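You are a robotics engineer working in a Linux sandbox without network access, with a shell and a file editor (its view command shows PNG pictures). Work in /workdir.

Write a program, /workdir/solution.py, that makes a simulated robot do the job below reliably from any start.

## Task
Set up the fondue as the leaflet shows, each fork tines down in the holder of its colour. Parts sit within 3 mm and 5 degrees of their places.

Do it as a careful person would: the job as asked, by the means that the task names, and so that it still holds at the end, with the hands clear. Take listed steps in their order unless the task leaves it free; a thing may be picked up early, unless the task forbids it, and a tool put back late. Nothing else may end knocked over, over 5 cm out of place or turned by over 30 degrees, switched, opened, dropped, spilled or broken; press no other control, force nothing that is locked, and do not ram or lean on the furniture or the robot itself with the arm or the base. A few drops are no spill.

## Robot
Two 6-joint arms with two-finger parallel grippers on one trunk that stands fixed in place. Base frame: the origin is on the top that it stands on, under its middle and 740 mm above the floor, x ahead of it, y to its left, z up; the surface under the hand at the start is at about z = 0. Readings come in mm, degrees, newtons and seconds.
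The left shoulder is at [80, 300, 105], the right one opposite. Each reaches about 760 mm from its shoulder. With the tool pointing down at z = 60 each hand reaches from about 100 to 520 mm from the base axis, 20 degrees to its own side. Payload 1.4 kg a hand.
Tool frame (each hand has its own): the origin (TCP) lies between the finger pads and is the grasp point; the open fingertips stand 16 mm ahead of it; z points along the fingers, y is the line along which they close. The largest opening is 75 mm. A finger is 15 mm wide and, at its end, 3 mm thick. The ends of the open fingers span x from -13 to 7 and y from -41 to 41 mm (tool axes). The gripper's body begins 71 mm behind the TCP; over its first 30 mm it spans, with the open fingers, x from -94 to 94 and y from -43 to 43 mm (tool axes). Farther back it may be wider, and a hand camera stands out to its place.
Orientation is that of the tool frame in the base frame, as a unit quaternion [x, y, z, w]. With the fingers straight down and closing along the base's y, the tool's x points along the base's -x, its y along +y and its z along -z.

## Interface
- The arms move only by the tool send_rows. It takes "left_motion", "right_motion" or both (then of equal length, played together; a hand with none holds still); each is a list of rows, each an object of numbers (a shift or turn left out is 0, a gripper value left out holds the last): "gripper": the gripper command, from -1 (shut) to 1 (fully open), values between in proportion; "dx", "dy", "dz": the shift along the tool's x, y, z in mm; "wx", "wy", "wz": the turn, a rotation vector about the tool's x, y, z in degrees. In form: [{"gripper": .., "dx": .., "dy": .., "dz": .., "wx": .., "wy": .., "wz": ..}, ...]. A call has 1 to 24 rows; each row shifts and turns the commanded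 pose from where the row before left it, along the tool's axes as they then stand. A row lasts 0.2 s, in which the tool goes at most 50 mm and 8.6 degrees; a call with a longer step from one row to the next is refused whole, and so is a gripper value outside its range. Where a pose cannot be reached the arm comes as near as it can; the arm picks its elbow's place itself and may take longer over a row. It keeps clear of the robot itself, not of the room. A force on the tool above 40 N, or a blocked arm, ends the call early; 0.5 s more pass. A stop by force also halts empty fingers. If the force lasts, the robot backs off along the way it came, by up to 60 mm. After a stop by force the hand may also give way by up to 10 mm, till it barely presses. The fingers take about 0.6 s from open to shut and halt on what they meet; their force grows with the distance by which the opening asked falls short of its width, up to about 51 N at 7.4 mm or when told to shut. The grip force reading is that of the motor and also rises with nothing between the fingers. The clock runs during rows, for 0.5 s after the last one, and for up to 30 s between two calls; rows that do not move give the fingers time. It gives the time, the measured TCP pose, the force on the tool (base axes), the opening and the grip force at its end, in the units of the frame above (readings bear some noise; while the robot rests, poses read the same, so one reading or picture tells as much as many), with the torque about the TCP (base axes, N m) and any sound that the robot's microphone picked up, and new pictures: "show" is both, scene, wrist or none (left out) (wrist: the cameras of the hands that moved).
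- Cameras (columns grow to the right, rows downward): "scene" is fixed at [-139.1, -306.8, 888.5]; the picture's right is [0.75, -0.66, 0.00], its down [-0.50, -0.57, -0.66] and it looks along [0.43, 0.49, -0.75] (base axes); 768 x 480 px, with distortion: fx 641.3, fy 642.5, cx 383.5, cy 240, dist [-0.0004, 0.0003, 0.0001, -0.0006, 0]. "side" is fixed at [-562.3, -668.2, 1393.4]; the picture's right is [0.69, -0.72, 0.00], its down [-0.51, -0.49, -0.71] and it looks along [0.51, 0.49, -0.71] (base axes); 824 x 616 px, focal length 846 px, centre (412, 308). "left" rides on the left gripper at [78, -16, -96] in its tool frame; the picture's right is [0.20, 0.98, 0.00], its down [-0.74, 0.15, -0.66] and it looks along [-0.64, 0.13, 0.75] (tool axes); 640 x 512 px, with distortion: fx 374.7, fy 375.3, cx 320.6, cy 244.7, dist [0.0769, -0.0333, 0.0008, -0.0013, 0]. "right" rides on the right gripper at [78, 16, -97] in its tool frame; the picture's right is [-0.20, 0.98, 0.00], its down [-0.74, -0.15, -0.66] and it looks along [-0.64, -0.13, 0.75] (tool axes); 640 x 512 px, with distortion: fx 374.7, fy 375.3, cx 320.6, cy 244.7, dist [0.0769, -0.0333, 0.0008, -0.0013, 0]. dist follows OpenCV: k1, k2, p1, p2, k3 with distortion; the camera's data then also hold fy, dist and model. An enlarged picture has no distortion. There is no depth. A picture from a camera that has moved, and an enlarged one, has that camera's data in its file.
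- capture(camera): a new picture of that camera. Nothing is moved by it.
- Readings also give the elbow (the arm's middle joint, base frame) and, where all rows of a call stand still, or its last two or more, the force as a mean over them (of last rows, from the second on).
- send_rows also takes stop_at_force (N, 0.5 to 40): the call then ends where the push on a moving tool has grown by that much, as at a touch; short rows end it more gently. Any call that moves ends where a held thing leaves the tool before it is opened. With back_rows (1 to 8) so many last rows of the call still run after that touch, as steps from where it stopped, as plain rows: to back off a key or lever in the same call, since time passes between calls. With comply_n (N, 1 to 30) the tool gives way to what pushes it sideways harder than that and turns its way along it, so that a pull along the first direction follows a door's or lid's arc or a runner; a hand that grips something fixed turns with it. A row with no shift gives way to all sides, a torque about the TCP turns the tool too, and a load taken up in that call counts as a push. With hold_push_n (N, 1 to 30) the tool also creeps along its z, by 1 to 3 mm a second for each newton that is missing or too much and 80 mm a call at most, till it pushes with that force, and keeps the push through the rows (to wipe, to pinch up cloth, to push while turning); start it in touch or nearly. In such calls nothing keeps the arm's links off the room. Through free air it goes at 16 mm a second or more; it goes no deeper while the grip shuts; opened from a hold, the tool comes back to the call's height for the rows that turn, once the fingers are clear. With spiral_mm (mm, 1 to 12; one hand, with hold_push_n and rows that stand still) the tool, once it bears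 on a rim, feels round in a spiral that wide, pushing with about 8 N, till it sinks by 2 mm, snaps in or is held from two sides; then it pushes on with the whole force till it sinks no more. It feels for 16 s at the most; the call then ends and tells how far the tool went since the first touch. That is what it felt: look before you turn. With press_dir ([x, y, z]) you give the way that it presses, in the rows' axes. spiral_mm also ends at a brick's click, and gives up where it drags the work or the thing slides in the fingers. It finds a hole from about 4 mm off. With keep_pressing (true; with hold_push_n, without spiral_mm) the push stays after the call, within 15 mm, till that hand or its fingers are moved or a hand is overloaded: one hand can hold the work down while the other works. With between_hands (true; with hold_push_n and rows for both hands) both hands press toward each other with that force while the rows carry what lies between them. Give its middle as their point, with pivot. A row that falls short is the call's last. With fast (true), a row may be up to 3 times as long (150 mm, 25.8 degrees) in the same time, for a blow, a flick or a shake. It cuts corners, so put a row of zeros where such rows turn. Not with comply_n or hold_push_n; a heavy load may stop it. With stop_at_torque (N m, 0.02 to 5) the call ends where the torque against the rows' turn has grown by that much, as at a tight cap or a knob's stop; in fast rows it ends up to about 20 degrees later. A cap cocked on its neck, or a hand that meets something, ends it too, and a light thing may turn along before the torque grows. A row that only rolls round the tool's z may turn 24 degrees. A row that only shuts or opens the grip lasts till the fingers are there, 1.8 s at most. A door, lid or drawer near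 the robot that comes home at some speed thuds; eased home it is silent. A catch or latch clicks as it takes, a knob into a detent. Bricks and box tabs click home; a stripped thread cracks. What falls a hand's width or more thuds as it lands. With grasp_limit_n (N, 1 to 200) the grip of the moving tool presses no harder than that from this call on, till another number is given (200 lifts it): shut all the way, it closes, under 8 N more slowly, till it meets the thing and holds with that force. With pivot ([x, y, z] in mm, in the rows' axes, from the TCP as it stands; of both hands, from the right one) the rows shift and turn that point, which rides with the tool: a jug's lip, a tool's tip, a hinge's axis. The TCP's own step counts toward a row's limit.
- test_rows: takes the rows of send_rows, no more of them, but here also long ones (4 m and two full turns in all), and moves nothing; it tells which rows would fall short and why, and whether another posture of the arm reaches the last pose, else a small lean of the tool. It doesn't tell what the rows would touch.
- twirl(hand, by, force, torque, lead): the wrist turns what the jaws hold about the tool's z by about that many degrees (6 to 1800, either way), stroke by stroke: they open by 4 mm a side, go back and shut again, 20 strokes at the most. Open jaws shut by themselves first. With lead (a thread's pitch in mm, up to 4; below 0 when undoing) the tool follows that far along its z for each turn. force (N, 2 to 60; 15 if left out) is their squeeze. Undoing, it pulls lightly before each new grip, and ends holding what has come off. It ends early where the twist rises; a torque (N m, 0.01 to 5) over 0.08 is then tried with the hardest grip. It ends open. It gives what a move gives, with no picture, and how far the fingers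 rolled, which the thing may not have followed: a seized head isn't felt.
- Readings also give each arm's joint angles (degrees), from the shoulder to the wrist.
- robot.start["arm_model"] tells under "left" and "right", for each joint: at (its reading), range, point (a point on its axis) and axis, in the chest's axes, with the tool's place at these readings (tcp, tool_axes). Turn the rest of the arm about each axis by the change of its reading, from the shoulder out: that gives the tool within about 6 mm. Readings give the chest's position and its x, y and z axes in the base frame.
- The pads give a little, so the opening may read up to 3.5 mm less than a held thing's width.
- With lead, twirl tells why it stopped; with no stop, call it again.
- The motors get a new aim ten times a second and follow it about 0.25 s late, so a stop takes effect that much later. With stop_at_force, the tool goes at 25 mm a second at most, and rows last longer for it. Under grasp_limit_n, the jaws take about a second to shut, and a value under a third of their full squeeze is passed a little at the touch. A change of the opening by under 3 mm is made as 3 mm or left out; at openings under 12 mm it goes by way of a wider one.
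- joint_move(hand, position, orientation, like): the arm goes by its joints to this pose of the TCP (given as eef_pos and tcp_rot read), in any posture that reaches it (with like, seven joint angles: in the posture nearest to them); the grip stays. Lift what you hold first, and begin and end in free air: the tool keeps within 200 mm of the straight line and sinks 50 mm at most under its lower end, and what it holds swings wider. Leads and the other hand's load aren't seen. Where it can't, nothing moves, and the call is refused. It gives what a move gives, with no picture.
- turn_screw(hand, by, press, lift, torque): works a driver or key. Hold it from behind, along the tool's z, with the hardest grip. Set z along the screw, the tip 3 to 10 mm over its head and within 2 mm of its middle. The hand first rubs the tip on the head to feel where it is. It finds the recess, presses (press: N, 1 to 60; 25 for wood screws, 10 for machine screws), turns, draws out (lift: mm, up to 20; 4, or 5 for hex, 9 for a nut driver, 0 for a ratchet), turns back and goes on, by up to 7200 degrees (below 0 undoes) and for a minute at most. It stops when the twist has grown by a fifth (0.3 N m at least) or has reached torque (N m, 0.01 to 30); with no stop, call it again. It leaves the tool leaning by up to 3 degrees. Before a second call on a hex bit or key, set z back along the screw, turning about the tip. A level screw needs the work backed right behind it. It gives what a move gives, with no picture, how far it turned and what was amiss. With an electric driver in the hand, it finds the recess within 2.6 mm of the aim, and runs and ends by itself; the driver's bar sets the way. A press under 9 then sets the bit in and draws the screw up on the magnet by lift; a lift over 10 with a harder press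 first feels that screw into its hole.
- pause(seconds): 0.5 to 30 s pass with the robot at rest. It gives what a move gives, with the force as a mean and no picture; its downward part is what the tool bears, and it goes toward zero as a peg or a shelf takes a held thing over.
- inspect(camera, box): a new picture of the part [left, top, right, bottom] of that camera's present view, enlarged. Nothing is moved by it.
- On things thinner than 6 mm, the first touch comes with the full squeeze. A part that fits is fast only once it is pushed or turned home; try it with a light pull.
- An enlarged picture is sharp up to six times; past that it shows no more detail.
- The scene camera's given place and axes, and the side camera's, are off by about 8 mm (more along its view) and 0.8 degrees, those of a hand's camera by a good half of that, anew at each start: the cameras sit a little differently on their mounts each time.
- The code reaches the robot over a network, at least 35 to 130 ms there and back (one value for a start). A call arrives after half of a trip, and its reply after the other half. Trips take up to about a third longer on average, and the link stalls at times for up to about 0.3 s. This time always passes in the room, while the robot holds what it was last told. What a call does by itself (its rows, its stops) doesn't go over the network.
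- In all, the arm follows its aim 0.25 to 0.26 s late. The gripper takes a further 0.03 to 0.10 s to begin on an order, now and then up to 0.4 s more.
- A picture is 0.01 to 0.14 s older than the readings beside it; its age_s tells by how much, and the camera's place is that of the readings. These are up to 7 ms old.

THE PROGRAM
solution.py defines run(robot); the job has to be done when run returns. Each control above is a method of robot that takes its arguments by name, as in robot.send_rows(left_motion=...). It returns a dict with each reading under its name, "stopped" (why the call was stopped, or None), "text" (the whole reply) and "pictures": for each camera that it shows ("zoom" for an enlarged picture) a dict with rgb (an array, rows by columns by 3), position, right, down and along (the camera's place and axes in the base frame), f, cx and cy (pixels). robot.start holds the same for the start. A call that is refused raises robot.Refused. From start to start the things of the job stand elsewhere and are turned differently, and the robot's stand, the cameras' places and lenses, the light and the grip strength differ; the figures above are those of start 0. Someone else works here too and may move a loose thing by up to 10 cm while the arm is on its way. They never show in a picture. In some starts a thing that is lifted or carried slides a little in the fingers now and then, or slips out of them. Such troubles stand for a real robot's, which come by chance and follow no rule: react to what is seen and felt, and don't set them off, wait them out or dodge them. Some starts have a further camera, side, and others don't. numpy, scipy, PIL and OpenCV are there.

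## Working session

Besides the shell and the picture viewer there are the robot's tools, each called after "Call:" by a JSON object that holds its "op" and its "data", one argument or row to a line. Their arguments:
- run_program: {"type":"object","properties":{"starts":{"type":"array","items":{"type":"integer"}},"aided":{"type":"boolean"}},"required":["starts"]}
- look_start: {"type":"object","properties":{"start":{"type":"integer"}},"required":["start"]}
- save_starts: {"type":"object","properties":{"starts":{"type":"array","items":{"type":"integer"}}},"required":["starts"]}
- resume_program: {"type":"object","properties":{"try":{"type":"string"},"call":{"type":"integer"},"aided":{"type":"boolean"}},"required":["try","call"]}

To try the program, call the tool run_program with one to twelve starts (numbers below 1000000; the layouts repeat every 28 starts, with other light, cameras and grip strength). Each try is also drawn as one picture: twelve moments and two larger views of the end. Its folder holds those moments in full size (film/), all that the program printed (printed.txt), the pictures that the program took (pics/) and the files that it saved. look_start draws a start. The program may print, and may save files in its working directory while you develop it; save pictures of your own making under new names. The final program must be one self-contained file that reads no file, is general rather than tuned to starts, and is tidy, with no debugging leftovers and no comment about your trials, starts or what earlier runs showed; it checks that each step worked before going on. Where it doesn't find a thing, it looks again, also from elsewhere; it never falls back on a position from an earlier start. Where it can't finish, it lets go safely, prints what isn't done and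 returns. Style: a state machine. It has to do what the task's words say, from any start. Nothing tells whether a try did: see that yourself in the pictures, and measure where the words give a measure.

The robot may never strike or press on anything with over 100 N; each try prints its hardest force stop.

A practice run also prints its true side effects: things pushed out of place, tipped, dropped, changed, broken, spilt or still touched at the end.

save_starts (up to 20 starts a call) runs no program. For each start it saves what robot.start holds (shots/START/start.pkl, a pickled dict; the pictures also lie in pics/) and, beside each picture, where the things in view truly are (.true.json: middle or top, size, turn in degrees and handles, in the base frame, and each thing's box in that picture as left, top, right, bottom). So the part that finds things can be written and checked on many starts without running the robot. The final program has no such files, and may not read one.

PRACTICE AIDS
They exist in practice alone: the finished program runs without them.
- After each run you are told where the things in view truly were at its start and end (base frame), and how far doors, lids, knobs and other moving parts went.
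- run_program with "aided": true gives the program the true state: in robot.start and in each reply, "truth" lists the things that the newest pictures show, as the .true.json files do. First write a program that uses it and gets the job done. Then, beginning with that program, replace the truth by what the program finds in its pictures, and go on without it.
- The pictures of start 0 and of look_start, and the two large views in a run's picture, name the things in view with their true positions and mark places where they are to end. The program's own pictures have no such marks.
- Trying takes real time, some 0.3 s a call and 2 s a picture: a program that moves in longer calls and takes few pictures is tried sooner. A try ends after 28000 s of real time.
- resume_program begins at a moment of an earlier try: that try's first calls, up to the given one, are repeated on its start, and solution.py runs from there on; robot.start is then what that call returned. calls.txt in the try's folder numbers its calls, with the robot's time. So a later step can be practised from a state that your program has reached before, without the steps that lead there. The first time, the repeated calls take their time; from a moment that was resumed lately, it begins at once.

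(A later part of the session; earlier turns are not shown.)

```bash
cd /workdir/dev; cat src/a_geom.py src/b_shapes.py src/c_belief.py
```

```text
import collections
import contextlib
import functools
import itertools

import cv2
import numpy as np
from scipy import ndimage
from scipy.sparse.csgraph import dijkstra
from scipy.spatial import ConvexHull, KDTree
from scipy.spatial.transform import Rotation

RAD = np.pi / 180
UP = np.array([0.0, 0.0, 1.0])


# ---------------------------------------------------------------- poses (4x4 matrices or stacks of them; mm, degrees)

def pose(R=np.eye(3), p=(0, 0, 0)):
    T = np.zeros((*np.broadcast_shapes(np.shape(R)[:-2], np.shape(p)[:-1]), 4, 4))
    T[..., :3, :3], T[..., :3, 3], T[..., 3, 3] = R, p, 1
    return T


def at(x, y, z):
    return pose(p=np.stack(np.broadcast_arrays(x, y, z), -1))


def up(height):
    return at(0, 0, height)


def about(axis, angle):
    angle, i, j = np.asarray(angle) * RAD, (axis + 1) % 3, (axis + 2) % 3
    T = np.zeros((*angle.shape, 4, 4))
    T[..., axis, axis] = T[..., 3, 3] = 1
    T[..., i, i] = T[..., j, j] = np.cos(angle)
    T[..., j, i], T[..., i, j] = np.sin(angle), -np.sin(angle)
    return T


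def rx(angle):
    return about(0, angle)


def ry(angle):
    return about(1, angle)


def rz(angle):
    return about(2, angle)


def turn(vector):
    return cv2.Rodrigues(np.asarray(vector, float) * RAD)[0]


def turn_of(R):
    return Rotation.from_matrix(R).as_rotvec() / RAD


def inv(T):
    R = np.swapaxes(T[..., :3, :3], -1, -2)
    return pose(R, -(R @ T[..., :3, 3:])[..., 0])


def tidy(T):
    u, _, v = np.linalg.svd(T[:3, :3])
    return pose(u @ v, T[:3, 3])


def carry(T, points):
    return np.asarray(points) @ np.swapaxes(T[..., :3, :3], -1, -2) + (T[..., None, :3, 3] if T.ndim > 2 else T[:3, 3])


def change(A, B):
    """Shift and turn (about A's origin, in the outer axes) that take pose A to pose B."""
    return np.r_[B[:3, 3] - A[:3, 3], turn_of(B[:3, :3] @ A[:3, :3].T)]


def changed(T, step):
    return pose(turn(step[3:]) @ T[:3, :3], T[:3, 3] + step[:3])


def apart(A, B, reach):
    """How far points within reach of the origin may move from pose A to pose B."""
    step = change(A, B)
    return norm(step[:3]) + reach * norm(step[3:]) * RAD


def lever(arm):
    """Takes a small shift and turn about one point to the same about a point that lies arm further."""
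    M = np.eye(6)
    M[:3, 3:] = np.cross(np.eye(3), arm).T * RAD
    return M


def both(R):
    """Turns the axes of a shift and turn."""
    return np.kron(np.eye(2), R[:3, :3])


def norm(v):
    return np.linalg.norm(v, axis=-1)


def unit(v):
    return v / np.maximum(norm(v), 1e-9)[..., None]


def angle_between(a, b):
    return np.arccos(np.clip((unit(a) * unit(b)).sum(-1), -1, 1)) / RAD


def bearing(v):
    return np.arctan2(v[..., 1], v[..., 0]) / RAD


def wrap(angle, period=360):
    return (angle + period / 2) % period - period / 2


def polar(radius, angle, z=0.0):
    return np.stack(np.broadcast_arrays(radius * np.cos(angle * RAD), radius * np.sin(angle * RAD), z), -1)


def grid(*axes):
    """All combinations of the axes' values, as one array for each axis."""
    return [values.ravel() for values in np.meshgrid(*axes, indexing="ij")]


# ---------------------------------------------------------------- shapes

def box(low, high, T=np.eye(4)):
    return carry(T, list(itertools.product(*zip(low, high))))


class Shape:
    """A thing's solids (upright tubes and convex hulls), the edges that a camera sees on it, and its colours."""

    def __init__(self, tubes=(), hulls=(), rings=(), walls=(), lines=(), marks=()):
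        self.tubes = np.array(tubes, float).reshape(-1, 6)      # x, y, inner r, outer r, low z, high z
        self.hulls = [np.array(h, float) for h in hulls]
        self.planes = [np.unique(ConvexHull(h).equations.round(5), axis=0) for h in self.hulls]
        self.rings = list(rings)                                # x, y, r, z
        self.walls = list(walls)                                # x, y, low r, low z, high r, high z
        self.lines = [np.array(ends, float) for ends in lines]
        self.marks = [(colour, np.array(points, float).reshape(-1, 3)) for colour, points in marks]
        bounds = self.hulls + [box((x - r, y - r, a), (x + r, y + r, b)) for x, y, _, r, a, b in self.tubes]
        self.low, self.high = np.vstack(bounds).min(0), np.vstack(bounds).max(0)
        self.middle, self.radius = (self.low + self.high) / 2, norm(self.high - self.low) / 2

    def edges(self, eye, spacing):
        """Points on the edges as seen from eye, in the shape's own frame, their tangents, and the stretch of edge that each is on."""
        points, tangents, stretches, lines = [], [], [], list(self.lines)
        for x, y, r, z in self.rings:
            angles = np.linspace(0, 360, max(8, int(2 * np.pi * r / spacing)), endpoint=False)
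            points.append(polar(r, angles, z) + (x, y, 0))
            tangents.append(polar(1, angles + 90))
            stretches.append(10 * len(points) + angles // 90)
        for x, y, r0, z0, r1, z1 in self.walls:
            away, level_r = eye[:2] - (x, y), r0 + (r1 - r0) * (eye[2] - z0) / (z1 - z0)
            if norm(away) > 1.1 * abs(level_r):
                for sign in (1, -1):
                    angle = bearing(away) + sign * np.arccos(level_r / norm(away)) / RAD
                    lines.append((polar(r0, angle, z0) + (x, y, 0), polar(r1, angle, z1) + (x, y, 0)))
        for a, b in lines:
            count = max(2, int(norm(b - a) / spacing))
            points.append(a + np.outer((np.arange(count) + 0.5) / count, b - a))
            tangents.append(np.tile(unit(b - a), (count, 1)))
            stretches.append(10 * len(points) + norm(points[-1] - a) // 75)
        return np.vstack(points), np.vstack(tangents), np.hstack(stretches)

    def skin(self, spacing, growth=0.0):
        """Points all over the solids, so far apart at the origin and by growth more for each mm from it."""
        dense = list(self.hulls)
        for x, y, inner, outer, low, high in self.tubes:
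            r, z, angle = grid([outer, inner], np.r_[low, high, low:high:spacing / 2], np.arange(0, 360, 4.0))
            dense.append(polar(r, angle, z) + (x, y, 0))
        a, b = grid(np.linspace(0, 1, 17), np.linspace(0, 1, 17))
        shares = np.c_[a, b, 1 - a - b][a + b <= 1]
        shares = shares[np.argsort(shares.min(1), kind="stable")]
        dense += [(shares @ h[ConvexHull(h).simplices]).swapaxes(0, 1).reshape(-1, 3) for h in self.hulls]
        dense, kept = np.vstack(dense), []
        while len(dense):
            kept.append(dense[0])
            dense = dense[norm(dense - dense[0]) > spacing + growth * norm(dense[0])]
        return np.array(kept)

    def surface(self):
        return self.skin(min(9, self.radius / 7) if self.radius < 100 else 16)

    def hides(self, points, eye, grow):
        """Which points the solids, grown by so much, hide from eye."""
        ray = eye - points
        ray[np.abs(ray) < 1e-6] = 1e-6
        hidden = np.zeros(len(points), bool)
        if len(self.tubes):
            x, y, inner, outer, low, high = self.tubes.T[:, :, None]
            px, py = points[:, 0] - x, points[:, 1] - y
            a = ray[:, 0] ** 2 + ray[:, 1] ** 2
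            b, c = px * ray[:, 0] + py * ray[:, 1], px ** 2 + py ** 2
            root = np.sqrt(np.maximum(b * b - a * (c - (outer + grow) ** 2), 0))
            ends = (low - grow - points[:, 2]) / ray[:, 2], (high + grow - points[:, 2]) / ray[:, 2]
            t0 = np.maximum(np.maximum((-b - root) / a, np.minimum(*ends)), 0)
            t1 = np.minimum(np.minimum((-b + root) / a, np.maximum(*ends)), 1)
            widest = np.maximum(a * t0 * t0 + 2 * b * t0, a * t1 * t1 + 2 * b * t1) + c
            hidden |= ((t1 > t0) & (widest > np.maximum(inner - grow, 0) ** 2)).any(0)
        for planes in self.planes:
            slope = ray @ planes[:, :3].T
            t = (grow - points @ planes[:, :3].T - planes[:, 3]) / np.where(slope == 0, 1e-9, slope)
            hidden |= np.where(slope < 0, t, 0).max(1).clip(0) < np.where(slope >= 0, t, 1).min(1).clip(None, 1)
        return hidden

    def distance(self, points, within=45):
        """Distance of each point from the solids (below zero inside), up to within."""
        result = np.full(points.shape[:-1], float(within))
        near = ((points > self.low - within) & (points < self.high + within)).all(-1)
        points, nearest = points[near], result[near]
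        for x, y, inner, outer, low, high in self.tubes:
            r = np.hypot(points[:, 0] - x, points[:, 1] - y)
            across = np.maximum(r - outer, inner - r) if inner else r - outer
            along = np.maximum(points[:, 2] - high, low - points[:, 2])
            nearest = np.minimum(nearest, np.hypot(across.clip(0), along.clip(0)) + np.maximum(across, along).clip(None, 0))
        for planes in self.planes:
            nearest = np.minimum(nearest, (planes[:, :3] @ points.T + planes[:, 3:]).max(0))
        result[near] = nearest
        return result
# ---------------------------------------------------------------- the parts of the set (z = 0 is what each stands on)

def chain(points):
    return list(zip(points, points[1:]))


def outline(x, y, z, T=np.eye(4)):
    return chain(carry(T, [(-x, -y, z), (x, -y, z), (x, y, z), (-x, y, z), (-x, -y, z)]))


def wall(x, y, r, low, high):
    return x, y, r, low, r, high


def circle(r, z, count=12, start=0.0):
    return polar(r, start + np.arange(count) * 360 / count, z)


COLOURS = ("blue", "yellow", "green", "white")
SLATE_TOP, SOCKET_TOP, HOLDER_FLOOR, HOLDER_TOP = 14.0, 25.4, 14.5, 67.7
SEAT = -25.0
LEG_ANGLES = (90, 210, 330)
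LEGS = circle(56, 0, 3, LEG_ANGLES[0])[:, :2]
SOCKETS = LEGS + (SEAT, 0)
HOLDERS = [(82.0, y) for y in (-57.0, -19.0, 19.0, 57.0)]

SLATE = Shape(
    tubes=[(SEAT, 0, 29.5, 32.5, SLATE_TOP, 18.8), *[(x, y, 0, 8.4, SLATE_TOP, SOCKET_TOP) for x, y in SOCKETS],
           *[(x, y, 0, r, z, HOLDER_TOP) for x, y in HOLDERS for r, z in ((8.9, SLATE_TOP), (10.3, 56.7))]],
    hulls=[box((-104.5, -79.5, 0.7), (104.5, 79.5, 12.8))],
    rings=[(SEAT, 0, 30, 19.2), (SEAT, 0, 29, SLATE_TOP), (SEAT, 0, 32.8, SLATE_TOP),
           *[(x, y, 8.7, z) for x, y in SOCKETS for z in (SLATE_TOP, SOCKET_TOP)],
           *[(x, y, 10.4, z) for x, y in HOLDERS for z in (56.4, HOLDER_TOP)]],
    walls=[*[wall(x, y, 8.7, SLATE_TOP, SOCKET_TOP) for x, y in SOCKETS],
           *[wall(x, y, *sizes) for x, y in HOLDERS for sizes in ((8.9, SLATE_TOP, 56), (10.4, 57, HOLDER_TOP))]],
    lines=outline(104.85, 79.85, 12.8) + outline(104.85, 79.85, 0.5),
    marks=[("dark", np.column_stack(grid([-95, -45, -5, 45], [-70, -15, 15, 70], [SLATE_TOP]))),
           ("brass", np.vstack([circle(6.5, SOCKET_TOP, 4) + (x, y, 0) for x, y in SOCKETS])),
           ("painted", np.vstack([circle(8, HOLDER_TOP, 4) + (x, y, 0) for x, y in HOLDERS]))])

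BURNER = Shape(
    tubes=[(0, 0, 0, 27.7, 1, 22), (0, 0, 0, 24.5, 22, 31), (0, 0, 0, 23.5, 31, 32)],
    rings=[(0, 0, 27.7, 0.9), (0, 0, 28, 21.9), (0, 0, 24.5, 24), (0, 0, 24.5, 31), (0, 0, 23.5, 32), (0, 0, 11.9, 32.1)],
    walls=[wall(0, 0, 28, 2, 22)],
    marks=[("dark", circle(7, 32.1, 6)), ("plain", circle(18, 32.1))])

FLAME_RING = Shape(
    tubes=[(0, 0, 13.6, 27.7, 8, 11), (0, 0, 25, 27.8, 0.3, 9)],
    rings=[(0, 0, 28, 0), (0, 0, 27.9, 11), (0, 0, 13.5, 11), *[(x, y, 2.5, 11.1) for x, y, _ in circle(21, 0, 8)]],
    walls=[wall(0, 0, 27.9, 0, 9)],
    marks=[("brass", circle(21, 11.1, 8, 22.5)), ("not brass", np.vstack([circle(6, 11.1, 4), circle(38, 11.1)]))])

STAND = Shape(
    tubes=[(0, 0, 36, 61.7, 60, 64), *[(x, y, 0, 3.6, 0.9, 60) for x, y in LEGS]],
    hulls=[box((50.5, -5.5, 64), (59, 5.5, 70.3), rz(a)) for a in LEG_ANGLES],
    rings=[*[(0, 0, r, z) for r in (36, 61.7) for z in (59.9, 64)], *[(x, y, 3.4, 0.8) for x, y in LEGS]],
    walls=[wall(x, y, 3.7, 1, 60) for x, y in LEGS],
    marks=[("dark", circle(46, 64.1))])

POT = Shape(
    tubes=[*[(0, 0, 44.6 + 0.107 * (z + 7), 46.7 + 0.107 * z, max(z, 1), z + 7) for z in range(0, 56, 7)], (0, 0, 0, 45, 1, 4)],
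    hulls=[box((-14.4, 51, 42.8), (14.4, 69.2, 47.2), rz(a)) for a in (0, 180)],
    rings=[(0, 0, 53.1, 56), (0, 0, 50.3, 56), (0, 0, 47.2, 2.5)],
    walls=[(0, 0, 47.3, 2, 53, 56)],
    lines=[carry(rz(a) @ up(z), ends) for a in (0, 180) for z in (42.7, 47.3)
           for ends in ([(-12, 69.3, 0), (12, 69.3, 0)], *[[(x, 54, 0), (x, 67, 0)] for x in (-14.5, 14.5)])],
    marks=[("cream", circle(32, 56.1)), ("red", circle(51.7, 56.1)), ("red", np.column_stack(grid([-8, 8], [-62, 62], [48])))])

GUARD = Shape(
    tubes=[(0, 0, 31.8, 34, 14, 24), (0, 0, 45, 56, 6.9, 8.9), (0, 0, 40, 47, 9, 11.5), (0, 0, 34, 40, 11.5, 14), (0, 0, 47, 49, 0.5, 7)],
    rings=[(0, 0, 56, 6.8), (0, 0, 56, 8.9), (0, 0, 34, 16), (0, 0, 33.9, 24), (0, 0, 31.9, 24), (0, 0, 31.8, 14)],
    walls=[wall(0, 0, 34, 16, 24)],
    marks=[("plain", circle(46, 12.5))])

LID = Shape(
    tubes=[(0, 0, 0, 35.8, 5.6, 8.7), (0, 0, 0, 18, 8, 11.5), (0, 0, 0, 4.8, 11, 20), (0, 0, 0, 10.6, 19.8, 28.2), (0, 0, 0, 30, 0.5, 6)],
    rings=[(0, 0, 35.7, 5.5), (0, 0, 35.9, 8.7), (0, 0, 10.7, 19.8), (0, 0, 10.5, 28.4)],
    walls=[wall(0, 0, 10.7, 19.8, 28), wall(0, 0, 4.8, 13, 19.8)],
    marks=[("red", circle(27, 10)), ("dark", circle(5, 28.5, 4))])


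def fork_shape(colour):
    """A fork stands on its tines."""
    return Shape(
        tubes=[(0, 0, 0, 5.8, 98, 155), (0, 0, 0, 1.6, 2, 98)],
        rings=[(0, 0, 5.9, 98.4), (0, 0, 5, 156.3)],
        walls=[wall(0, 0, 6, 99, 154), wall(0, 0, 1.7, 23, 94), (0, 0, 3, 94, 5.7, 98)],
        marks=[(colour, np.column_stack(grid([0], [0], np.linspace(103, 151, 6)))),
               ("not " + colour, np.column_stack(grid([-15, 15], [0], [80, 110, 125, 140, 170])))])


# ---------------------------------------------------------------- the robot

@functools.cache
def fingers(gap):
    hulls, lines = [], []
    for side in (1, -1):
        def spots(*points):
            return np.array([(x, side * (gap / 2 + y), z) for x, y, z in points])
        hulls += [spots(*[(x, y, 16) for x in (7, -5) for y in (0, 2.5)], (7, 0, -11), (7, 7.3, -11), (-29, 0, -11), (-29, 4, -11)),
                  spots((7, 0, -11), (7, 7.3, -11), (-29, 0, -11), (-29, 4, -11), (-50, 1, -35), (-50, 9, -35),
                        *[(x, y, z) for x in (7, -72) for y, z in ((2, -48), (23.5, -50), (2, -66), (23.5, -66))])]
        lines += [spots((7, 2.58, 15), (7, 6.8, -8.6)), spots((7, 8.1, -13.2), (6.8, 23.6, -50)), spots((6.5, 0.5, 16), (6.5, 2, 16))]
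        if gap > 60:
            lines += [spots((-5.8, -0.4, 14), (-41.4, 1.6, -25)), spots((5, 0, 16), (-3, 0, 16))]
    return Shape(hulls=hulls, lines=lines)


def camera_housing(side):
    return Shape(hulls=[box((55, -16 * side - 24, -135), (104, -16 * side + 24, -80)), box((0, -30, -150), (60, 30, -105))])


PALM = Shape(hulls=[box((-94, -43, -100), (7, 43, -66)), box((-94, -55, -66), (-70, 55, -48))])
LINKS = [Shape([(0, 0, 0, 50, -105, 45)]), Shape([(0, 0, 0, 45, -35, 300)]), Shape([(-50, 0, 0, 48, -35, 70), (-60, 0, 0, 38, 70, 280)]),
         Shape([(0, 0, 0, 48, -35, 105)]), Shape([(0, 0, 0, 40, -30, 70)])]
MAST = Shape([(0, 0, 0, 50, 0, 80), (0, 0, 0, 30, 80, 900)])
# ---------------------------------------------------------------- what is believed: a tree of frames and a Kalman filter

class Frame:
    """A pose within a parent frame, with the shape that stands there, if any."""

    def __init__(self, T=np.eye(4), parent=None, shape=None, grow=-0.25):
        self.T, self.parent, self.shape, self.grow = np.array(T), parent, shape, grow
        self.slots = np.zeros(0, int)

    @property
    def world(self):
        return self.T if self.parent is None else self.parent.world @ self.T

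    def lineage(self):
        return [self] + (self.parent.lineage() if self.parent else [])

    def slopes(self):
        """How each of the frame's unknowns shifts and turns it, in its parent's axes."""
        return np.eye(6)

    def correct(self, step):
        self.T = changed(self.T, step)


class Belief:
    """The joint covariance of the errors of all frames that are not known exactly."""

    MODEL_ERROR = np.array([0.15, 0.15, 0.15, 0.12, 0.12, 0.12])

    def __init__(self):
        self.frames, self.cov = [], np.zeros((0, 0))

    def add(self, frame, sigmas):
        frame.slots = len(self.cov) + np.arange(len(sigmas))
        self.frames.append(frame)
        self.cov = np.pad(self.cov, (0, len(sigmas)))
        self.loosen(frame.slots, sigmas)
        return frame

    def loosen(self, slots, doubt, keep=1.0):
        """Keeps this share of the errors in these slots and adds new ones (sigmas or a covariance)."""
        self.cov[slots] *= np.reshape(keep, (-1, 1))
        self.cov[:, slots] *= keep
        self.cov[np.ix_(slots, slots)] += doubt if np.ndim(doubt) == 2 else np.diag(np.square(doubt))

    def link(self, thing, base):
        """How the unknowns shift and turn a thing against a base frame, in the room's axes."""
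        H, origin = np.zeros((6, len(self.cov))), thing.world[:3, 3]
        for sign, end in ((1, thing), (-1, base)):
            for frame in end.lineage() if end else []:
                if len(frame.slots):
                    axes = both(frame.parent.world) if frame.parent else np.eye(6)
                    H[:, frame.slots] += sign * lever(origin - frame.world[:3, 3]) @ axes @ frame.slopes()
        return H

    def doubt(self, thing, base=None):
        H = self.link(thing, base)
        return H @ self.cov @ H.T

    def hand_over(self, thing, parent):
        """Makes a thing ride on another frame."""
        back = inv(parent.world) if parent else np.eye(4)
        H = both(back) @ self.link(thing, parent)
        self.cov[thing.slots] = H @ self.cov
        self.cov[:, thing.slots] = self.cov @ H.T
        thing.T, thing.parent = back @ thing.world, parent

    def measure(self, H, information, pull):
        gain = self.cov @ H.T @ np.linalg.inv(np.eye(6) + information @ H @ self.cov @ H.T)
        self.cov = self.cov - gain @ information @ H @ self.cov
        self.cov = (self.cov + self.cov.T) / 2
        step = gain @ pull
        for frame in self.frames:
            frame.correct(step[frame.slots])

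    def learn(self, fit):
        size = np.repeat([norm(fit.step[:3]), norm(fit.step[3:])], 3)
        damping = np.linalg.inv(np.eye(6) + fit.information @ np.diag(self.MODEL_ERROR ** 2 + (0.03 * size) ** 2))
        self.measure(self.link(fit.thing, fit.view), damping @ fit.information, damping @ (fit.information + fit.firmness) @ fit.step)

    def level(self, thing, base, height):
        """Takes it as given that a thing stands upright at this height."""
        information = np.diag([0, 0, 10, 25, 25, 0])
        T = thing.world
        self.measure(self.link(thing, base), information, information @ np.r_[0, 0, height - T[2, 3], np.cross(T[:3, 2], UP) / RAD])
```

```bash
cd /workdir/dev; cat src/d_see.py src/e_find.py
```

```text
# ---------------------------------------------------------------- pictures, and fitting shapes to their edges

def camera_pose(picture):
    return tidy(pose(np.c_[picture["right"], picture["down"], picture["along"]], picture["position"]))


def in_sight(points, eye, things):
    """Which points none of these things hides from eye."""
    seen = np.ones(len(points), bool)
    for thing in things:
        T = thing.world
        rays, middle = points[seen] - eye, carry(T, thing.shape.middle) - eye
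        share = np.clip(rays @ middle / (rays * rays).sum(1), 0, 1)
        passing = norm(rays * share[:, None] - middle) < thing.shape.radius + 5
        if passing.any():
            passing[passing] = thing.shape.hides(carry(inv(T), rays[passing] + eye), carry(inv(T), eye), thing.grow)
            seen[seen] = ~passing
    return seen


class View(Frame):
    """A picture, taken by a camera's frame among the robot's parts that block its sight."""

    FINEST = 3.0            # pixels for each mm, beyond which enlarging shows more than the shapes hold

    def __init__(self, picture, camera, blockers):
        super().__init__(parent=camera)
        eye = self.world[:3, 3]
        self.blockers = [b for b in blockers if b.shape.distance(carry(inv(b.world), [eye]))[0] > 5]
        self.rgb = picture["rgb"]
        self.f = np.array([picture["f"], picture.get("fy", picture["f"])])
        self.centre = np.array([picture["cx"], picture["cy"]]) - 0.5
        self.dist = picture.get("dist", np.zeros(5))
        self.size = np.array(self.rgb.shape[1::-1])

    def levels(self):
        levels = [cv2.GaussianBlur(np.sqrt(self.rgb.astype(np.float32) + 4) * 16, (0, 0), 0.7)]
        for _ in range(3):
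            levels.append(cv2.pyrDown(levels[-1]))
        return levels

    def narrow(self, points):
        """Narrows the view to the part that shows these points, if that is small enough to be worth it, and gives that part."""
        pixels, depth = self.project(points[self.sees(points)])
        if len(pixels) < 5:
            return None
        fineness = self.f[0] / np.median(depth)
        share = max(*(np.ptp(pixels, axis=0) + 24 * fineness) / self.size, fineness / self.FINEST, 1 / 6)
        if share > 0.75:
            return None
        corner = ((pixels.min(0) + pixels.max(0) - share * self.size) / 2).clip(0, (1 - share) * self.size)
        self.f, self.centre = self.f / share, (self.centre - corner) / share
        return np.r_[corner, corner + share * self.size].astype(int).tolist()

    def project(self, points):
        """Pixels and depths of points in the room."""
        local = carry(inv(self.world), points)
        depth = local[..., 2]
        a, b = (np.clip(local[..., i] / np.maximum(depth, 1), -1.2, 1.2) for i in (0, 1))
        k1, k2, p1, p2, _ = self.dist
        r = a * a + b * b
        gain = 1 + k1 * r + k2 * r * r
        bent = np.stack([a * gain + 2 * p1 * a * b + p2 * (r + 2 * a * a), b * gain + 2 * p2 * a * b + p1 * (r + 2 * b * b)], -1)
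        return bent * self.f + self.centre, depth

    def sees(self, points, things=()):
        """Which points lie in the picture, hidden neither by the robot nor by these things."""
        pixels, depth = self.project(points)
        seen = (depth > 20) & (pixels > 3).all(-1) & (pixels < self.size - 4).all(-1)
        seen[seen] = in_sight(points[seen], self.world[:3, 3], [*self.blockers, *things])
        return seen

    def shows(self, thing, others):
        """The share of a thing's edges that lies in the picture with nothing else before it."""
        points = thing.shape.edges(carry(inv(thing.world), self.world[:3, 3]), 4)[0]
        return self.sees(carry(thing.world, points), others).mean()

    def sample(self, pixels, level=0):
        flat = (pixels.reshape(-1, pixels.shape[-2], 2) / 2 ** level).astype(np.float32)
        values = cv2.remap(self.levels[level], flat, None, cv2.INTER_LINEAR, borderMode=cv2.BORDER_REPLICATE)
        return values.reshape(*pixels.shape[:-1], 3)

    def colours(self, points, things=()):
        """The colours of those of the points that can be seen."""
        points = points[self.sees(points, things)]
        return self.sample(self.project(points)[0][None])[0] if len(points) else np.zeros((0, 3))


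class Trace:
    """The visible edge points of a thing in a view."""

    POINT_SHARE = 0.2       # neighbouring edge points err alike, so each counts for only so much
    BLUR = 0.8              # pixels by which a point may lie off its edge
    STRETCH_ERROR = 0.2     # mm and pixels by which a stretch of edge may be off as a whole

    def __init__(self, view, thing, others, spacing=6):
        T, eye = thing.world, view.world[:3, 3]
        scale = norm(carry(T, thing.shape.middle) - eye) / view.f[0]
        points, tangents, stretches = thing.shape.edges(carry(inv(T), eye), max(spacing * scale, 1.0))
        points, tangents = carry(T, points), tangents @ T[:3, :3].T
        keep = view.sees(points, others) & (np.abs((unit(points - eye) * tangents).sum(1)) < 0.985)
        self.view, self.points, self.stretches = view, points[keep], stretches[keep]
        self.pixels, self.depths = view.project(self.points)
        self.along = unit(view.project(self.points + 0.1 * tangents[keep])[0] - self.pixels)
        self.normal = self.along[:, ::-1] * (1, -1)
        pull = ((view.project(self.points + 0.1 * np.eye(3)[:, None])[0] - self.pixels) * self.normal).sum(2).T / 0.1
        self.slopes = np.c_[pull, np.cross(self.points - T[:3, 3], pull) * RAD]     # pixels for each mm and degree

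    def search(self, reach, count=5):
        """Offsets and strengths of the clearest picture edges within reach across each point."""
        level = int(np.clip(np.ceil(np.log2(reach / 20)), 0, 3))
        step = 2 ** level
        across = np.arange(-int(reach / step) - 2, int(reach / step) + 3) * step
        along = np.array([-2.5, -1.25, 0, 1.25, 2.5]) * min(step, 2)
        spots = (self.pixels[:, None, None] + along[:, None, None] * self.along[:, None, None]
                 + across[:, None] * self.normal[:, None, None])
        values = self.view.sample(spots, level)
        rise = norm(((values[:, :, 2:] - values[:, :, :-2]) / 2).mean(1))
        sideways = norm(values[:, -1, 1:-1] - values[:, 0, 1:-1]) / (along[-1] - along[0]) * step
        left, mid, right = rise[:, :-2], rise[:, 1:-1], rise[:, 2:]
        peak = (mid > left) & (mid >= right) & (sideways[:, 1:-1] < 0.7 * mid)
        offset = across[2:-2] + step * 0.5 * (right - left) / np.maximum(2 * mid - left - right, 1e-6)
        above = np.maximum(mid - np.clip(2.2 * np.percentile(rise, 25), 1.0, 4.0), 0)
        strength = peak * above / (above + 4)
        best = np.argsort(-strength, 1)[:, :count]
        return np.take_along_axis(offset, best, 1), np.take_along_axis(strength, best, 1), step

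    def evidence(self, weights, pulls):
        """The information about the thing's pose, and the pull on it, from those of its points."""
        J, members = self.slopes, self.stretches == np.unique(self.stretches)[:, None]
        slack = members @ (1 + (self.view.f[0] / self.depths) ** 2) / members.sum(1) * self.STRETCH_ERROR ** 2
        sums = members @ (J * weights[:, None])
        absorbed = sums.T / (members @ weights + 1 / slack)
        return (J.T * weights) @ J - absorbed @ sums, pulls @ J - absorbed @ (members @ pulls)

    def promise(self):
        """The information that a picture may be expected to give."""
        weights = np.full(len(self.points), 0.6 * self.POINT_SHARE / self.BLUR ** 2)
        return self.evidence(weights, 0 * weights)[0]


class Fit:
    """The step (with a prior covariance, sought over spread) that lays a thing's edges on those in a view."""

    STRAY = 0.08            # the weight of the chance that a point has no edge in the picture

    def __init__(self, view, thing, others, prior, spread=None, starts=24):
        self.view, self.thing, self.others = view, thing, others
        self.firmness, self.information = np.linalg.inv(prior + 1e-6 * np.eye(6)), np.zeros((6, 6))
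        self.step, self.share, self.count, self.gain = np.zeros(6), 0.0, 0, 0.0
        spread = prior if spread is None else np.linalg.inv(self.firmness + np.diag(np.power(spread, -2.0)))
        for _ in range(6):
            reach = self.improve(spread, starts)
            if reach <= 5:
                break
            spread, starts = spread / 9 + (reach > 12) * self.cov * 8 / 9, max(1, starts // 3)
        if reach:
            self.improve(self.cov, 1)

    @property
    def cov(self):
        return np.linalg.inv(self.firmness + self.information)

    @property
    def placed(self):
        return Frame(changed(self.thing.world, self.step), shape=self.thing.shape)

    def improve(self, spread, starts):
        placed = self.placed
        trace = Trace(self.view, placed, [placed, *self.others])
        self.count = len(trace.points)
        if self.count < 8:
            self.share = 0.0
            return 0
        J = trace.slopes
        reach = np.clip(2.5 * np.percentile(np.sqrt(((J @ spread) * J).sum(1)), 80), 4, 150)
        offsets, strengths, fine = trace.search(reach)
        steps = np.random.default_rng(0).normal(size=(starts, 6)) @ np.linalg.cholesky(spread + 1e-9 * np.eye(6)).T
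        steps[0] = 0
        squares = (J[:, :, None] * J[:, None, :]).reshape(len(J), -1)
        for width in np.r_[np.geomspace(max(reach / 4, fine), trace.BLUR * fine, 8), [trace.BLUR * fine] * 3]:
            miss = (offsets - (steps @ J.T)[:, :, None]) / width
            match = strengths * np.exp(-0.5 * np.minimum(miss * miss, 60))
            total = match.sum(2) + self.STRAY
            weight = trace.POINT_SHARE * match / total[:, :, None] / width ** 2
            information = (weight.sum(2) @ squares).reshape(starts, 6, 6)
            pull = (weight * offsets).sum(2) @ J - self.firmness @ self.step
            steps = np.linalg.solve(information + self.firmness, pull[:, :, None])[:, :, 0]
        moved = steps + self.step
        gain = trace.POINT_SHARE * np.log(total / self.STRAY).sum(1) - 0.5 * ((moved @ self.firmness) * moved).sum(1)
        best = gain.argmax()
        self.gain, self.share = gain[best], (total[best] > 2 * self.STRAY).mean()
        self.information, pull = trace.evidence(weight[best].sum(1), (weight[best] * offsets).sum(1))
        self.step = change(self.thing.world, changed(placed.world, self.cov @ (pull - self.firmness @ self.step)))
        return reach
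# ---------------------------------------------------------------- finding a thing anywhere on the table

# Each colour's ranges of brightness, of red over green and of green over blue, as logarithms against the table's own.
TINTS = {"dark": ((-9, -0.35), (-0.2, 0.22), (-0.2, 0.22)), "plain": ((-9, 9), (-0.2, 0.22), (-0.25, 0.25)),
         "white": ((0.08, 9), (-0.15, 0.15), (-0.15, 0.15)), "cream": ((-0.6, 9), (0, 0.22), (0.02, 0.32)),
         "red": ((-9, 9), (0.25, 9), (-0.15, 0.4)), "brass": ((-9, 9), (0, 0.5), (0.35, 9)),
         "yellow": ((-0.45, 9), (-0.15, 0.35), (0.4, 9)), "green": ((-9, 9), (-9, -0.25), (0.15, 9)),
         "blue": ((-9, 9), (-9, 0), (-9, -0.28)), "table": ((-0.42, 0.22), (-0.1, 0.1), (-0.13, 0.13))}
TABLE_STEP, TABLE_SIZE = 20.0, (34, 62)
TABLE = np.column_stack(grid(*map(np.arange, TABLE_SIZE), [0])) * TABLE_STEP + (40, -440, 0)
CELL = 3.0


def has_colour(values, table, colour):
    if colour == "painted":
        return np.any([has_colour(values, table, each) for each in COLOURS], 0)
    if colour.startswith("not "):
        return ~has_colour(values, table, colour[4:])
    ratios = (values / table) ** 2
    tint = np.log(np.stack([ratios.mean(-1), ratios[..., 0] / ratios[..., 1], ratios[..., 1] / ratios[..., 2]], -1))
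    low, high = np.transpose(TINTS[colour])
    return ((tint > low) & (tint < high)).all(-1)


def looks_right(view, table, fit):
    """Whether a fit has edges enough to speak for itself, or else each visible group of marks has its colour; the first has to show."""
    groups = [has_colour(view.colours(carry(fit.placed.world, points), fit.others), table, colour) for colour, points in fit.thing.shape.marks]
    return fit.count > 200 and fit.share > 0.85 or len(groups[0]) >= 3 and all(group.mean() >= 0.5 for group in groups if len(group) >= 3)


def likely_poses(view, table, thing, others, count=3):
    """The poses on the table in which a thing best matches a view's colours and the run of its edges."""
    eye = view.world[:3, 3]
    spots = TABLE[view.sees(TABLE) & (norm(TABLE - eye) < 1.9 * view.f[0])]
    if len(spots) < 4:
        return []
    turns = rz(thing.table_turns) @ thing.at_rest
    above = carry(inv(thing.at_rest), 1000 * UP)
    edges, tangents, _ = thing.shape.edges(above, thing.shape.radius / 7)
    shown = ~thing.shape.hides(edges, above, -0.25) & (np.abs(tangents @ unit(above)) < 0.2)
    edges, tangents = carry(turns, edges[shown]), tangents[shown] @ turns[:, :3, :3].swapaxes(1, 2)
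    margin = int(norm(edges[0, :, :2]).max() / CELL) + 6
    xs, ys = (np.arange(low - margin * CELL, high + (margin + 1) * CELL, CELL) for low, high in zip(spots.min(0), spots.max(0)[:2]))
    level = int(np.clip(np.log2(CELL * view.f[0] / np.median(norm(spots - eye))), 0, 2))

    @functools.cache
    def layer(z):
        """The picture laid flat at a height, and where it shows that height."""
        points = np.stack(np.broadcast_arrays(xs[:, None], ys, z), -1)
        few = points[1::3, 1::3]
        seen = view.sees(few.reshape(-1, 3), others).reshape(few.shape[:2]).astype(np.float32)
        return view.sample(view.project(points)[0], level), cv2.resize(seen, (len(ys), len(xs)))

    colours = np.zeros((len(turns), len(xs) - 2 * margin, len(ys) - 2 * margin), np.float32)
    for colour, points in thing.shape.marks:
        points = carry(turns, points)
        values, seen = layer(round(points[0, :, 2].mean()))
        match = cv2.dilate(has_colour(values, table, colour).astype(np.float32), np.ones((3, 3))) * seen + 0.45 * (1 - seen)
        match /= points.shape[1] * len(thing.shape.marks)
        for total, cells in zip(colours, np.rint(points[..., :2] / CELL).astype(int) + margin):
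            for i, j in cells:
                total += match[i:i + total.shape[0], j:j + total.shape[1]]
    kept = np.flatnonzero(colours > 0.55)
    kept = kept[np.argsort(-colours.flat[kept])[:50000]]
    k, i, j = np.unravel_index(kept, colours.shape)
    score = colours.flat[kept]

    heights = 4 * np.rint(edges[0, :, 2] / 4)
    cells = np.rint(edges[..., :2] / CELL).astype(int) + margin
    for z in np.unique(heights) if len(kept) else ():
        values, seen = layer(z)
        slope = cv2.Sobel(values, -1, 0, 1) + 1j * cv2.Sobel(values, -1, 1, 0)
        run = seen * (slope ** 2).sum(2) / ((np.abs(slope) ** 2).sum(2) + 60 ** 2)
        for n in np.flatnonzero(heights == z):
            across = (tangents[:, n, 1] + 1j * tangents[:, n, 0]) ** 2
            score += (run[i + cells[k, n, 0], j + cells[k, n, 1]] * across[k]).real / len(heights)

    poses, found = at(xs[i + margin], ys[j + margin], 0) @ turns[k], []
    while len(score) and score.max() > 0.98 and len(found) < count:
        found.append(poses[score.argmax()])
        score[(norm(poses[:, :2, 3] - found[-1][:2, 3]) < 15) & (angle_between(poses[:, :3, 0], found[-1][:3, 0]) < 90)] = 0
    return found
```

```bash
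cd /workdir/dev; cat src/f_arm.py src/g_things.py
```

```text
# ---------------------------------------------------------------- the arms

UPPER_ARM, FOREARM, FOREARM_BEND, WRIST_LINK, HAND_LENGTH, HAND_OFFSET = 264.0, 245.0, 60.0, 74.0, 166.6, 44.0
LOWEST, HIGHEST = np.array([-140, -88, 29, -88, -88, -118]), np.array([140, 118, 175, 88, 88, 118])
JOINT_AXES = (2, 1, 1, 1, 0, 2)
LINK_WEIGHTS = ((0, (0, 0, 0)), (14, (0, 0, 132)), (10, (-55, 0, 122)), (4.7, (0, 0, 50)), (4, (0, 0, 40)), (8, (4, 0, 72)))
FULL_GAP = 75.0


def link_poses(q):
    """Poses of the six links and of the tool against the arm's foot."""
    q, T, poses = np.asarray(q), np.eye(4), []
    steps = (0, 0, 0), (20, 0, 0), (0, 0, UPPER_ARM), (-FOREARM_BEND, 0, FOREARM), (0, 0, WRIST_LINK), (0, 0, 0)
    for i, (step, axis) in enumerate(zip(steps, JOINT_AXES)):
        T = T @ at(*step) @ about(axis, q[..., i])
        poses.append(T)
    return [*poses, T @ at(HAND_OFFSET, 0, HAND_LENGTH)]


def joint_angles(T):
    """The joint angles for tool poses against the arm's foot; the elbow's is 0 where they are out of reach."""
    wrist = (T @ at(-HAND_OFFSET, 0, -HAND_LENGTH))[..., :3, 3]
    swing = bearing(wrist)
    R = rz(-swing) @ T
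    yaw = -np.arcsin(np.clip(R[..., 1, 2], -1, 1)) / RAD
    pitch = wrap(np.arctan2(R[..., 0, 2], R[..., 2, 2]) / RAD - 150) + 150
    roll = bearing((rx(-yaw) @ ry(-pitch) @ R)[..., 0])
    out = norm(wrist[..., :2]) - 20 - WRIST_LINK * np.sin(pitch * RAD)
    up = wrist[..., 2] - WRIST_LINK * np.cos(pitch * RAD)
    forearm = np.hypot(FOREARM, FOREARM_BEND)
    fold = (out ** 2 + up ** 2 - UPPER_ARM ** 2 - forearm ** 2) / (2 * UPPER_ARM * forearm)
    bend = np.arccos(np.clip(fold, -1, 1))
    shoulder = (np.arctan2(out, up) - np.arctan2(forearm * np.sin(bend), UPPER_ARM + forearm * np.cos(bend))) / RAD
    elbow = (bend + np.arctan2(FOREARM_BEND, FOREARM)) / RAD * (np.abs(fold) < 0.98)
    return np.stack([swing, shoulder, elbow, pitch - shoulder - elbow, yaw, roll], -1)


class Tool(Frame):
    """Where a hand truly is. Each joint differs from its reading by an offset, a bend under load, backlash and play."""

    OFFSET, BEND, LASH, PLAY, LOAD = (slice(i, min(i + 6, 25)) for i in range(0, 25, 6))
    PLAY_SIGMAS = np.array([0.06, 0.05, 0.05, 0.08, 0.08, 0.08])
    SIGMAS = np.r_[1.2, 1.2, 1.5, 2.2, 2.2, 2.2, 0, 0.04, 0.05, 0.25, 0.6, 0, [0.04] * 6, PLAY_SIGMAS, 0]

    def __init__(self, foot, read):
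        super().__init__(parent=foot)
        self.values = np.zeros(25)
        self.values[self.BEND], self.values[self.LASH] = (0, 0.03, 0.04, 0.4, 1.2, 0), (-0.11, -0.01, 0, -0.02, -0.07, -0.03)
        self.read, self.heading, self.load_place = read, np.zeros(6), np.zeros(3)
        self.correct(0)

    def torques(self, q):
        """Gravity's torques on the joints (N m): from the arm itself, and from each newton of a load."""
        poses = link_poses(q)
        origins, axes = (np.array([T[:3, k] for T, k in zip(poses, columns)]) for columns in ([3] * 6, JOINT_AXES))
        places = np.array([carry(T, place) for T, (_, place) in zip(poses, LINK_WEIGHTS)] + [carry(poses[6], self.load_place)])
        each = (np.cross(places[:, None] - origins, -UP) * axes).sum(2) / 1000
        return np.array([weight for weight, _ in LINK_WEIGHTS]) @ np.tril(each[:6]), each[6]

    def errors(self, q):
        own, load = self.torques(q)
        v = self.values
        return v[self.OFFSET] + v[self.BEND] * (own + v[self.LOAD] * load) + v[self.LASH] * self.heading + v[self.PLAY]

    def correct(self, step):
        self.values += step
        self.q = self.read + self.errors(self.read)
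        self.poses = link_poses(self.q)
        self.T = self.poses[6]

    def slopes(self):
        J = np.array([np.r_[np.cross(T[:3, k], self.T[:3, 3] - T[:3, 3]) * RAD, T[:3, k]] for T, k in zip(self.poses, JOINT_AXES)]).T
        own, load = self.torques(self.read)
        return np.c_[J, J * (own + self.values[self.LOAD] * load), J * self.heading, J, J @ (self.values[self.BEND] * load)]

    def follow(self, read, belief):
        moved, self.read = read - self.read, read
        self.heading = np.clip(self.heading + moved / 0.1, -1, 1)
        keep = np.exp(-np.sqrt(norm(moved) / 10))
        self.values[self.PLAY] *= keep
        belief.loosen(self.slots[self.PLAY], self.PLAY_SIGMAS * np.sqrt(1 - keep ** 2), keep)
        self.correct(0)

    def bear(self, weight, place, belief):
        self.values[self.LOAD], self.load_place = weight, place
        belief.loosen(self.slots[self.LOAD], [weight / 2], 0)
        self.correct(0)


class Stopped(Exception):
    """The robot ended a move early."""


class Arm:
    GIVE = np.array([0, 0.28, 0.28, 7, 7, 7])           # degrees by which the motors give way for each N m of a load
    STICK = np.array([0.5, 0.5, 0.7, 1.1, 1.1, 1.1])    # degrees by which friction may hold the joints off their command
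    MOST_TRIM = np.array([10, 10, 10, 3, 3, 3])

    def __init__(self, robot, belief, name, team):
        self.robot, self.belief, self.name, self.team = robot, belief, name, team
        self.side = 1 if name == "left" else -1
        self.drawn_foot = at(60, 300 * self.side, 104.8)
        self.foot = belief.add(Frame(self.drawn_foot), (2, 2, 4, 0.7, 0.9, 0.2))
        self.command = self.read_pose(robot.start)
        self.tool = belief.add(Tool(self.foot, joint_angles(inv(self.drawn_foot) @ self.command)), Tool.SIGMAS)
        self.lens = robot.start["pictures"][name]
        self.camera = belief.add(Frame(inv(self.command) @ camera_pose(self.lens), self.tool), (4, 3, 5.5, 0.35, 0.35, 0.35))
        self.body = PALM, camera_housing(self.side)
        self.body_skin = np.vstack([shape.skin(3, 0.2) for shape in self.body])
        self.held, self.grip, self.weight, self.trim, self.stirred = None, None, 0.0, np.zeros(6), False
        self.note(robot.start)

    def read_pose(self, reply):
        return pose(Rotation.from_quat(reply[self.name + "_tcp_rot"]).as_matrix(), reply[self.name + "_eef_pos"])

    def note(self, reply):
        self.tool.follow(joint_angles(inv(self.drawn_foot) @ self.read_pose(reply)), self.belief)
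        self.gap = reply[self.name + "_finger_gap"]

    def calm(self):
        """Lets the arms come to rest."""
        if any(arm.stirred for arm in self.team):
            reply = self.robot.pause(seconds=0.5)
            for arm in self.team:
                arm.note(reply)
                arm.stirred = False

    def picture(self, part=None):
        if part:
            return self.robot.inspect(camera=self.name, box=part)["pictures"]["zoom"]
        return self.robot.capture(camera=self.name)["pictures"][self.name]

    def distrust(self, share):
        """Opens the calibration to correction again, by a share of the first doubt about it."""
        self.belief.loosen(self.tool.slots[Tool.OFFSET], share * Tool.SIGMAS[Tool.OFFSET])

    def parts(self, q=None, gap=None):
        """The fingers, the hand's body and the links, as they stand now or at other joint angles."""
        poses = self.tool.poses if q is None else link_poses(q)
        return [Frame(poses[6], self.foot, fingers(round(gap or self.gap, 1)), 1.0),
                *[Frame(poses[6], self.foot, shape, 2.0) for shape in self.body],
                *[Frame(T, self.foot, shape) for T, shape in zip(poses, LINKS)]]

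    def angles(self, poses):
        return joint_angles(inv(self.foot.world) @ poses)

    def leeway(self, q):
        """Degrees to the nearest joint limit."""
        read = q - self.tool.errors(self.tool.read)
        return np.minimum(read - LOWEST, HIGHEST - read).min(-1)

    def bear(self, thing):
        """Reckons from now on with the weight of this thing in the hand, or with none."""
        self.weight = thing.weight if thing else 0.0
        self.tool.bear(self.weight, carry(thing.T, thing.shape.middle) if thing else np.zeros(3), self.belief)

    def sag(self, read):
        return self.GIVE * self.weight * self.tool.torques(read)[1]

    def commanded(self):
        return joint_angles(inv(self.drawn_foot) @ self.command)

    def rebase(self):
        """The robot may shift its command unasked; in free air it can't lie far from where the arm has come to rest."""
        lag = self.tool.read - self.sag(self.tool.read) - self.commanded()
        self.command = self.drawn_foot @ link_poses(self.commanded() + lag - lag.clip(-self.STICK, self.STICK))[6]

    def send(self, path, gap=None, **options):
        """Moves through these true joint angles, one row each."""
        reads = [q - self.tool.errors(q - self.tool.errors(q)) for q in path]
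        self.play(self.drawn_foot @ link_poses([read - self.sag(read) for read in reads])[6], gap, **options)

    def play(self, commands, gap=None, **options):
        for first in range(0, len(commands), 24):
            rows = []
            for command in commands[first:first + 24]:
                step, self.command = inv(self.command) @ command, command
                rows.append(dict(zip(("dx", "dy", "dz", "wx", "wy", "wz"), np.r_[step[:3, 3], turn_of(step[:3, :3])].tolist())))
                if gap is not None:
                    rows[-1]["gripper"] = float(np.clip(2 * gap / FULL_GAP - 1, -1, 1))
            reply, self.stirred = self.robot.send_rows(**{self.name + "_motion": rows}, **options), True
            for arm in self.team:
                arm.note(reply)
            if reply["stopped"]:
                self.command, self.trim = self.read_pose(reply), np.zeros(6)
                raise Stopped(reply["stopped"])

    def rest(self, rows, gap=None):
        self.play([self.command] * rows, gap)

    def aimed(self):
        """The true joint angles that the present command asks for."""
        read = self.commanded() + self.sag(self.commanded())
        return read + self.tool.errors(read)

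    def swing(self, stops, speed=1.0, gap=None, **options):
        """Moves the joints evenly to each of these true angles in turn, easing in and out."""
        path, start = [], self.aimed()
        for stop in stops:
            for count in itertools.count(1):
                shares = np.arange(count + 1) / count
                leg = start + np.outer(0.3 * shares + 0.35 * (1 - np.cos(np.pi * shares)), stop - start)
                T = link_poses(leg)[6]
                steps = inv(T[:-1]) @ T[1:]
                if norm(steps[:, :3, 3]).max() < 44 * speed and norm(turn_of(steps[:, :3, :3])).max() < 8 * speed:
                    break
            path, start = [*path, *leg[1:]], stop
        self.trim = np.zeros(6)
        self.send(path, gap, **options)
        self.rebase()

    def slide(self, goal, pace=6.0, **options):
        """Moves the tool straight to a true pose, by so many mm in each row."""
        start = self.foot.world @ link_poses(self.aimed())[6]
        way = change(start, changed(goal, self.trim))
        count = int(max(norm(way[:3]) / pace, norm(way[3:]) / min(pace / 2, 6))) + 1
        self.send(self.angles(np.array([changed(start, way * (i + 1) / count) for i in range(count)])), **options)

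    def draw_off(self, shift):
        """Moves the tool straight into free air."""
        self.slide(at(*shift) @ self.tool.world)
        self.rebase()

    def approach(self, goal, point, gains=0.7, **options):
        """Slides to a true pose, trims the next command by what a point that rides with the tool falls short, and gives that."""
        self.slide(goal, **options)
        error = change(self.tool.world @ at(*point), goal @ at(*point))
        step = lever(-goal[:3, :3] @ point) @ (error * gains * (1, 1, 1, 0.7, 0.7, 0.7))
        self.trim = np.clip(self.trim + step, -self.MOST_TRIM, self.MOST_TRIM)
        return error

    def bring(self, goal, gains=0.7, **options):
        """Approaches the pose in which the held thing is at a goal."""
        return self.approach(goal @ inv(self.held.T), self.held.T[:3, 3], gains, **options)

    def settle(self, goal, point, within, tries=4, **options):
        """Approaches a pose till the point is within so many mm of its place."""
        for _ in range(tries):
            trim, error = self.trim, self.approach(goal, point, **options)
            if norm(error[:3]) < within and norm(error[3:]) < 0.5 + within:
                self.trim = trim
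                break
# ---------------------------------------------------------------- the things, their seats and the ways to hold them

# A grip is the tool's pose in the thing's frame. The fingers come and go along out, and overlap the thing by depth.
Grip = collections.namedtuple("Grip", "pose out depth width opening cost kind")
ROUND = 15          # the steps in which turns about a thing's own axis are tried
TURNS = np.arange(0, 360, ROUND)


def pinch(floor, tilt, contact=0):
    """The tool over a pinch along y: its fingertips reach down to floor and are centred so far above that."""
    return at(-contact * np.tan((21 - tilt) * RAD), 0, floor + 6 * abs(np.sin(tilt * RAD))) @ ry(180 - tilt) @ at(-1, 0, -16)


def upright_grips(shape, width, opening, floor, contact=0, offset=0, lean=0):
    """Grips from above, across the thing's middle or else on its wall, which lies offset from that and may lean."""
    return [Grip(rz(yaw) @ at(0, side * offset, floor) @ rx(-side * lean) @ pinch(0, tilt, contact), UP,
                 shape.high[2] - floor, width, opening, 0.06 * abs(tilt - 12) * (2 if offset else 1), "top")
            for tilt in range(-10, 51, 10) for side in ((1, -1) if offset else (1,)) for yaw in TURNS]


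def fork_grips():
    """Grips across the foot of a lying fork's handle (whose y points up), and along the handle from its end."""
    across = [Grip(up(104) @ rz(spin) @ rx(-90) @ rz(flip) @ pinch(-4.5, tilt), np.array([0, 1, 0]), 11, 12, 28,
                   0.04 * (abs(tilt) + abs(spin)), "offer" if flip * (tilt - 10) < 0 else "across")
              for flip in (90, -90) for tilt in (-15, 0, 15, 30) for spin in (-20, -10, 0, 10, 20)]
    along = [Grip(rz(yaw) @ pinch(122, tilt), UP, 35, 12, 34, 0.3 * (tilt - 12), "take") for tilt in (12, 16, 20, 26) for yaw in TURNS]
    return across + along


class Thing(Frame):
    """A part of the set. It looks the same again after a turn by period about its own axis."""

    at_rest = on_table = np.eye(4)
    sure = 0.6                                          # mm; the doubt that is borne about it against its support
    FOUND = np.array([30, 30, 0.3, 0.2, 0.2, 20])       # the doubt about a pose that comes from a search
    FALLEN = np.array([30, 30, 12, 8, 8, 20])

    def __init__(self, name, shape, period, weight=0.0, grips=(), support=None, offset=None, depth=0.0):
        """Its seat lies at offset on its support, and it sinks into that by depth."""
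        super().__init__(shape=shape)
        self.name, self.period, self.weight, self.grips = name, period, weight, grips
        self.support, self.offset, self.depth = support, offset, depth
        self.known, self.missing, self.fallen, self.placed = False, True, False, False
        self.origin = None          # where it was last picked up
        self.table_turns = np.arange(0, period, 4) if period > ROUND else np.zeros(1)

    @property
    def place(self):
        """Where it belongs on the slate."""
        return self.support.place + self.offset if self.support else np.zeros(3)

    def correct(self, step):
        if self.period == ROUND:
            axis = self.T[:3, 2]
            step = np.r_[step[:3], step[3:] - axis * (axis @ step[3:])]
        super().correct(step)


class Fork(Thing):
    at_rest = up(17) @ rx(87) @ up(-120)
    on_table = up(6) @ rx(88) @ up(-120)
    sure = 0.9
    FOUND = np.array([30, 30, 4, 1.5, 1.5, 20])

    def __init__(self, colour, slate):
        super().__init__(colour + " fork", fork_shape(colour), ROUND, 0.2, fork_grips(), slate, None, HOLDER_TOP - HOLDER_FLOOR)
        self.table_turns = np.arange(0, 360, 4)

    def correct(self, step):
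        super().correct(step)
        if self.parent is None:
            self.face(UP)

    def face(self, direction):
        """Turns the frame about the fork's axis till its y is nearest to a direction in the parent's axes."""
        self.T = self.T @ rz(bearing(direction @ self.T[:3, :3]) - 90)


def fondue_set():
    """The slate, the stack in the leaflet's order, and the forks."""
    slate = Thing("slate", SLATE, 360)
    burner = Thing("burner", BURNER, ROUND, 1.5, upright_grips(BURNER, 56, 75, 9), slate, (SEAT, 0, SLATE_TOP), 6)
    ring = Thing("flame ring", FLAME_RING, 45, 0.5, upright_grips(FLAME_RING, 56, 75, 2.5), burner, (0, 0, 23.3), 8)
    stand = Thing("stand", STAND, 120, 2.8, upright_grips(STAND, 26, 46, 52, 10, 49), slate, (SEAT, 0, SLATE_TOP), 12)
    pot = Thing("pot", POT, 180, 4, upright_grips(POT, 5, 26, 36, 19, 49.3, 6.4), stand, (0, 0, 64), 7)
    guard = Thing("splash guard", GUARD, ROUND, 1.3, upright_grips(GUARD, 68, 75, 17), pot, (0, 0, 49.1), 7)
    lid = Thing("lid", LID, ROUND, 0.7, upright_grips(LID, 22, 44, 14), guard, (0, 0, 18.6), 6)
    return slate, [burner, ring, stand, pot, guard, lid], [Fork(colour, slate) for colour in COLOURS]
```

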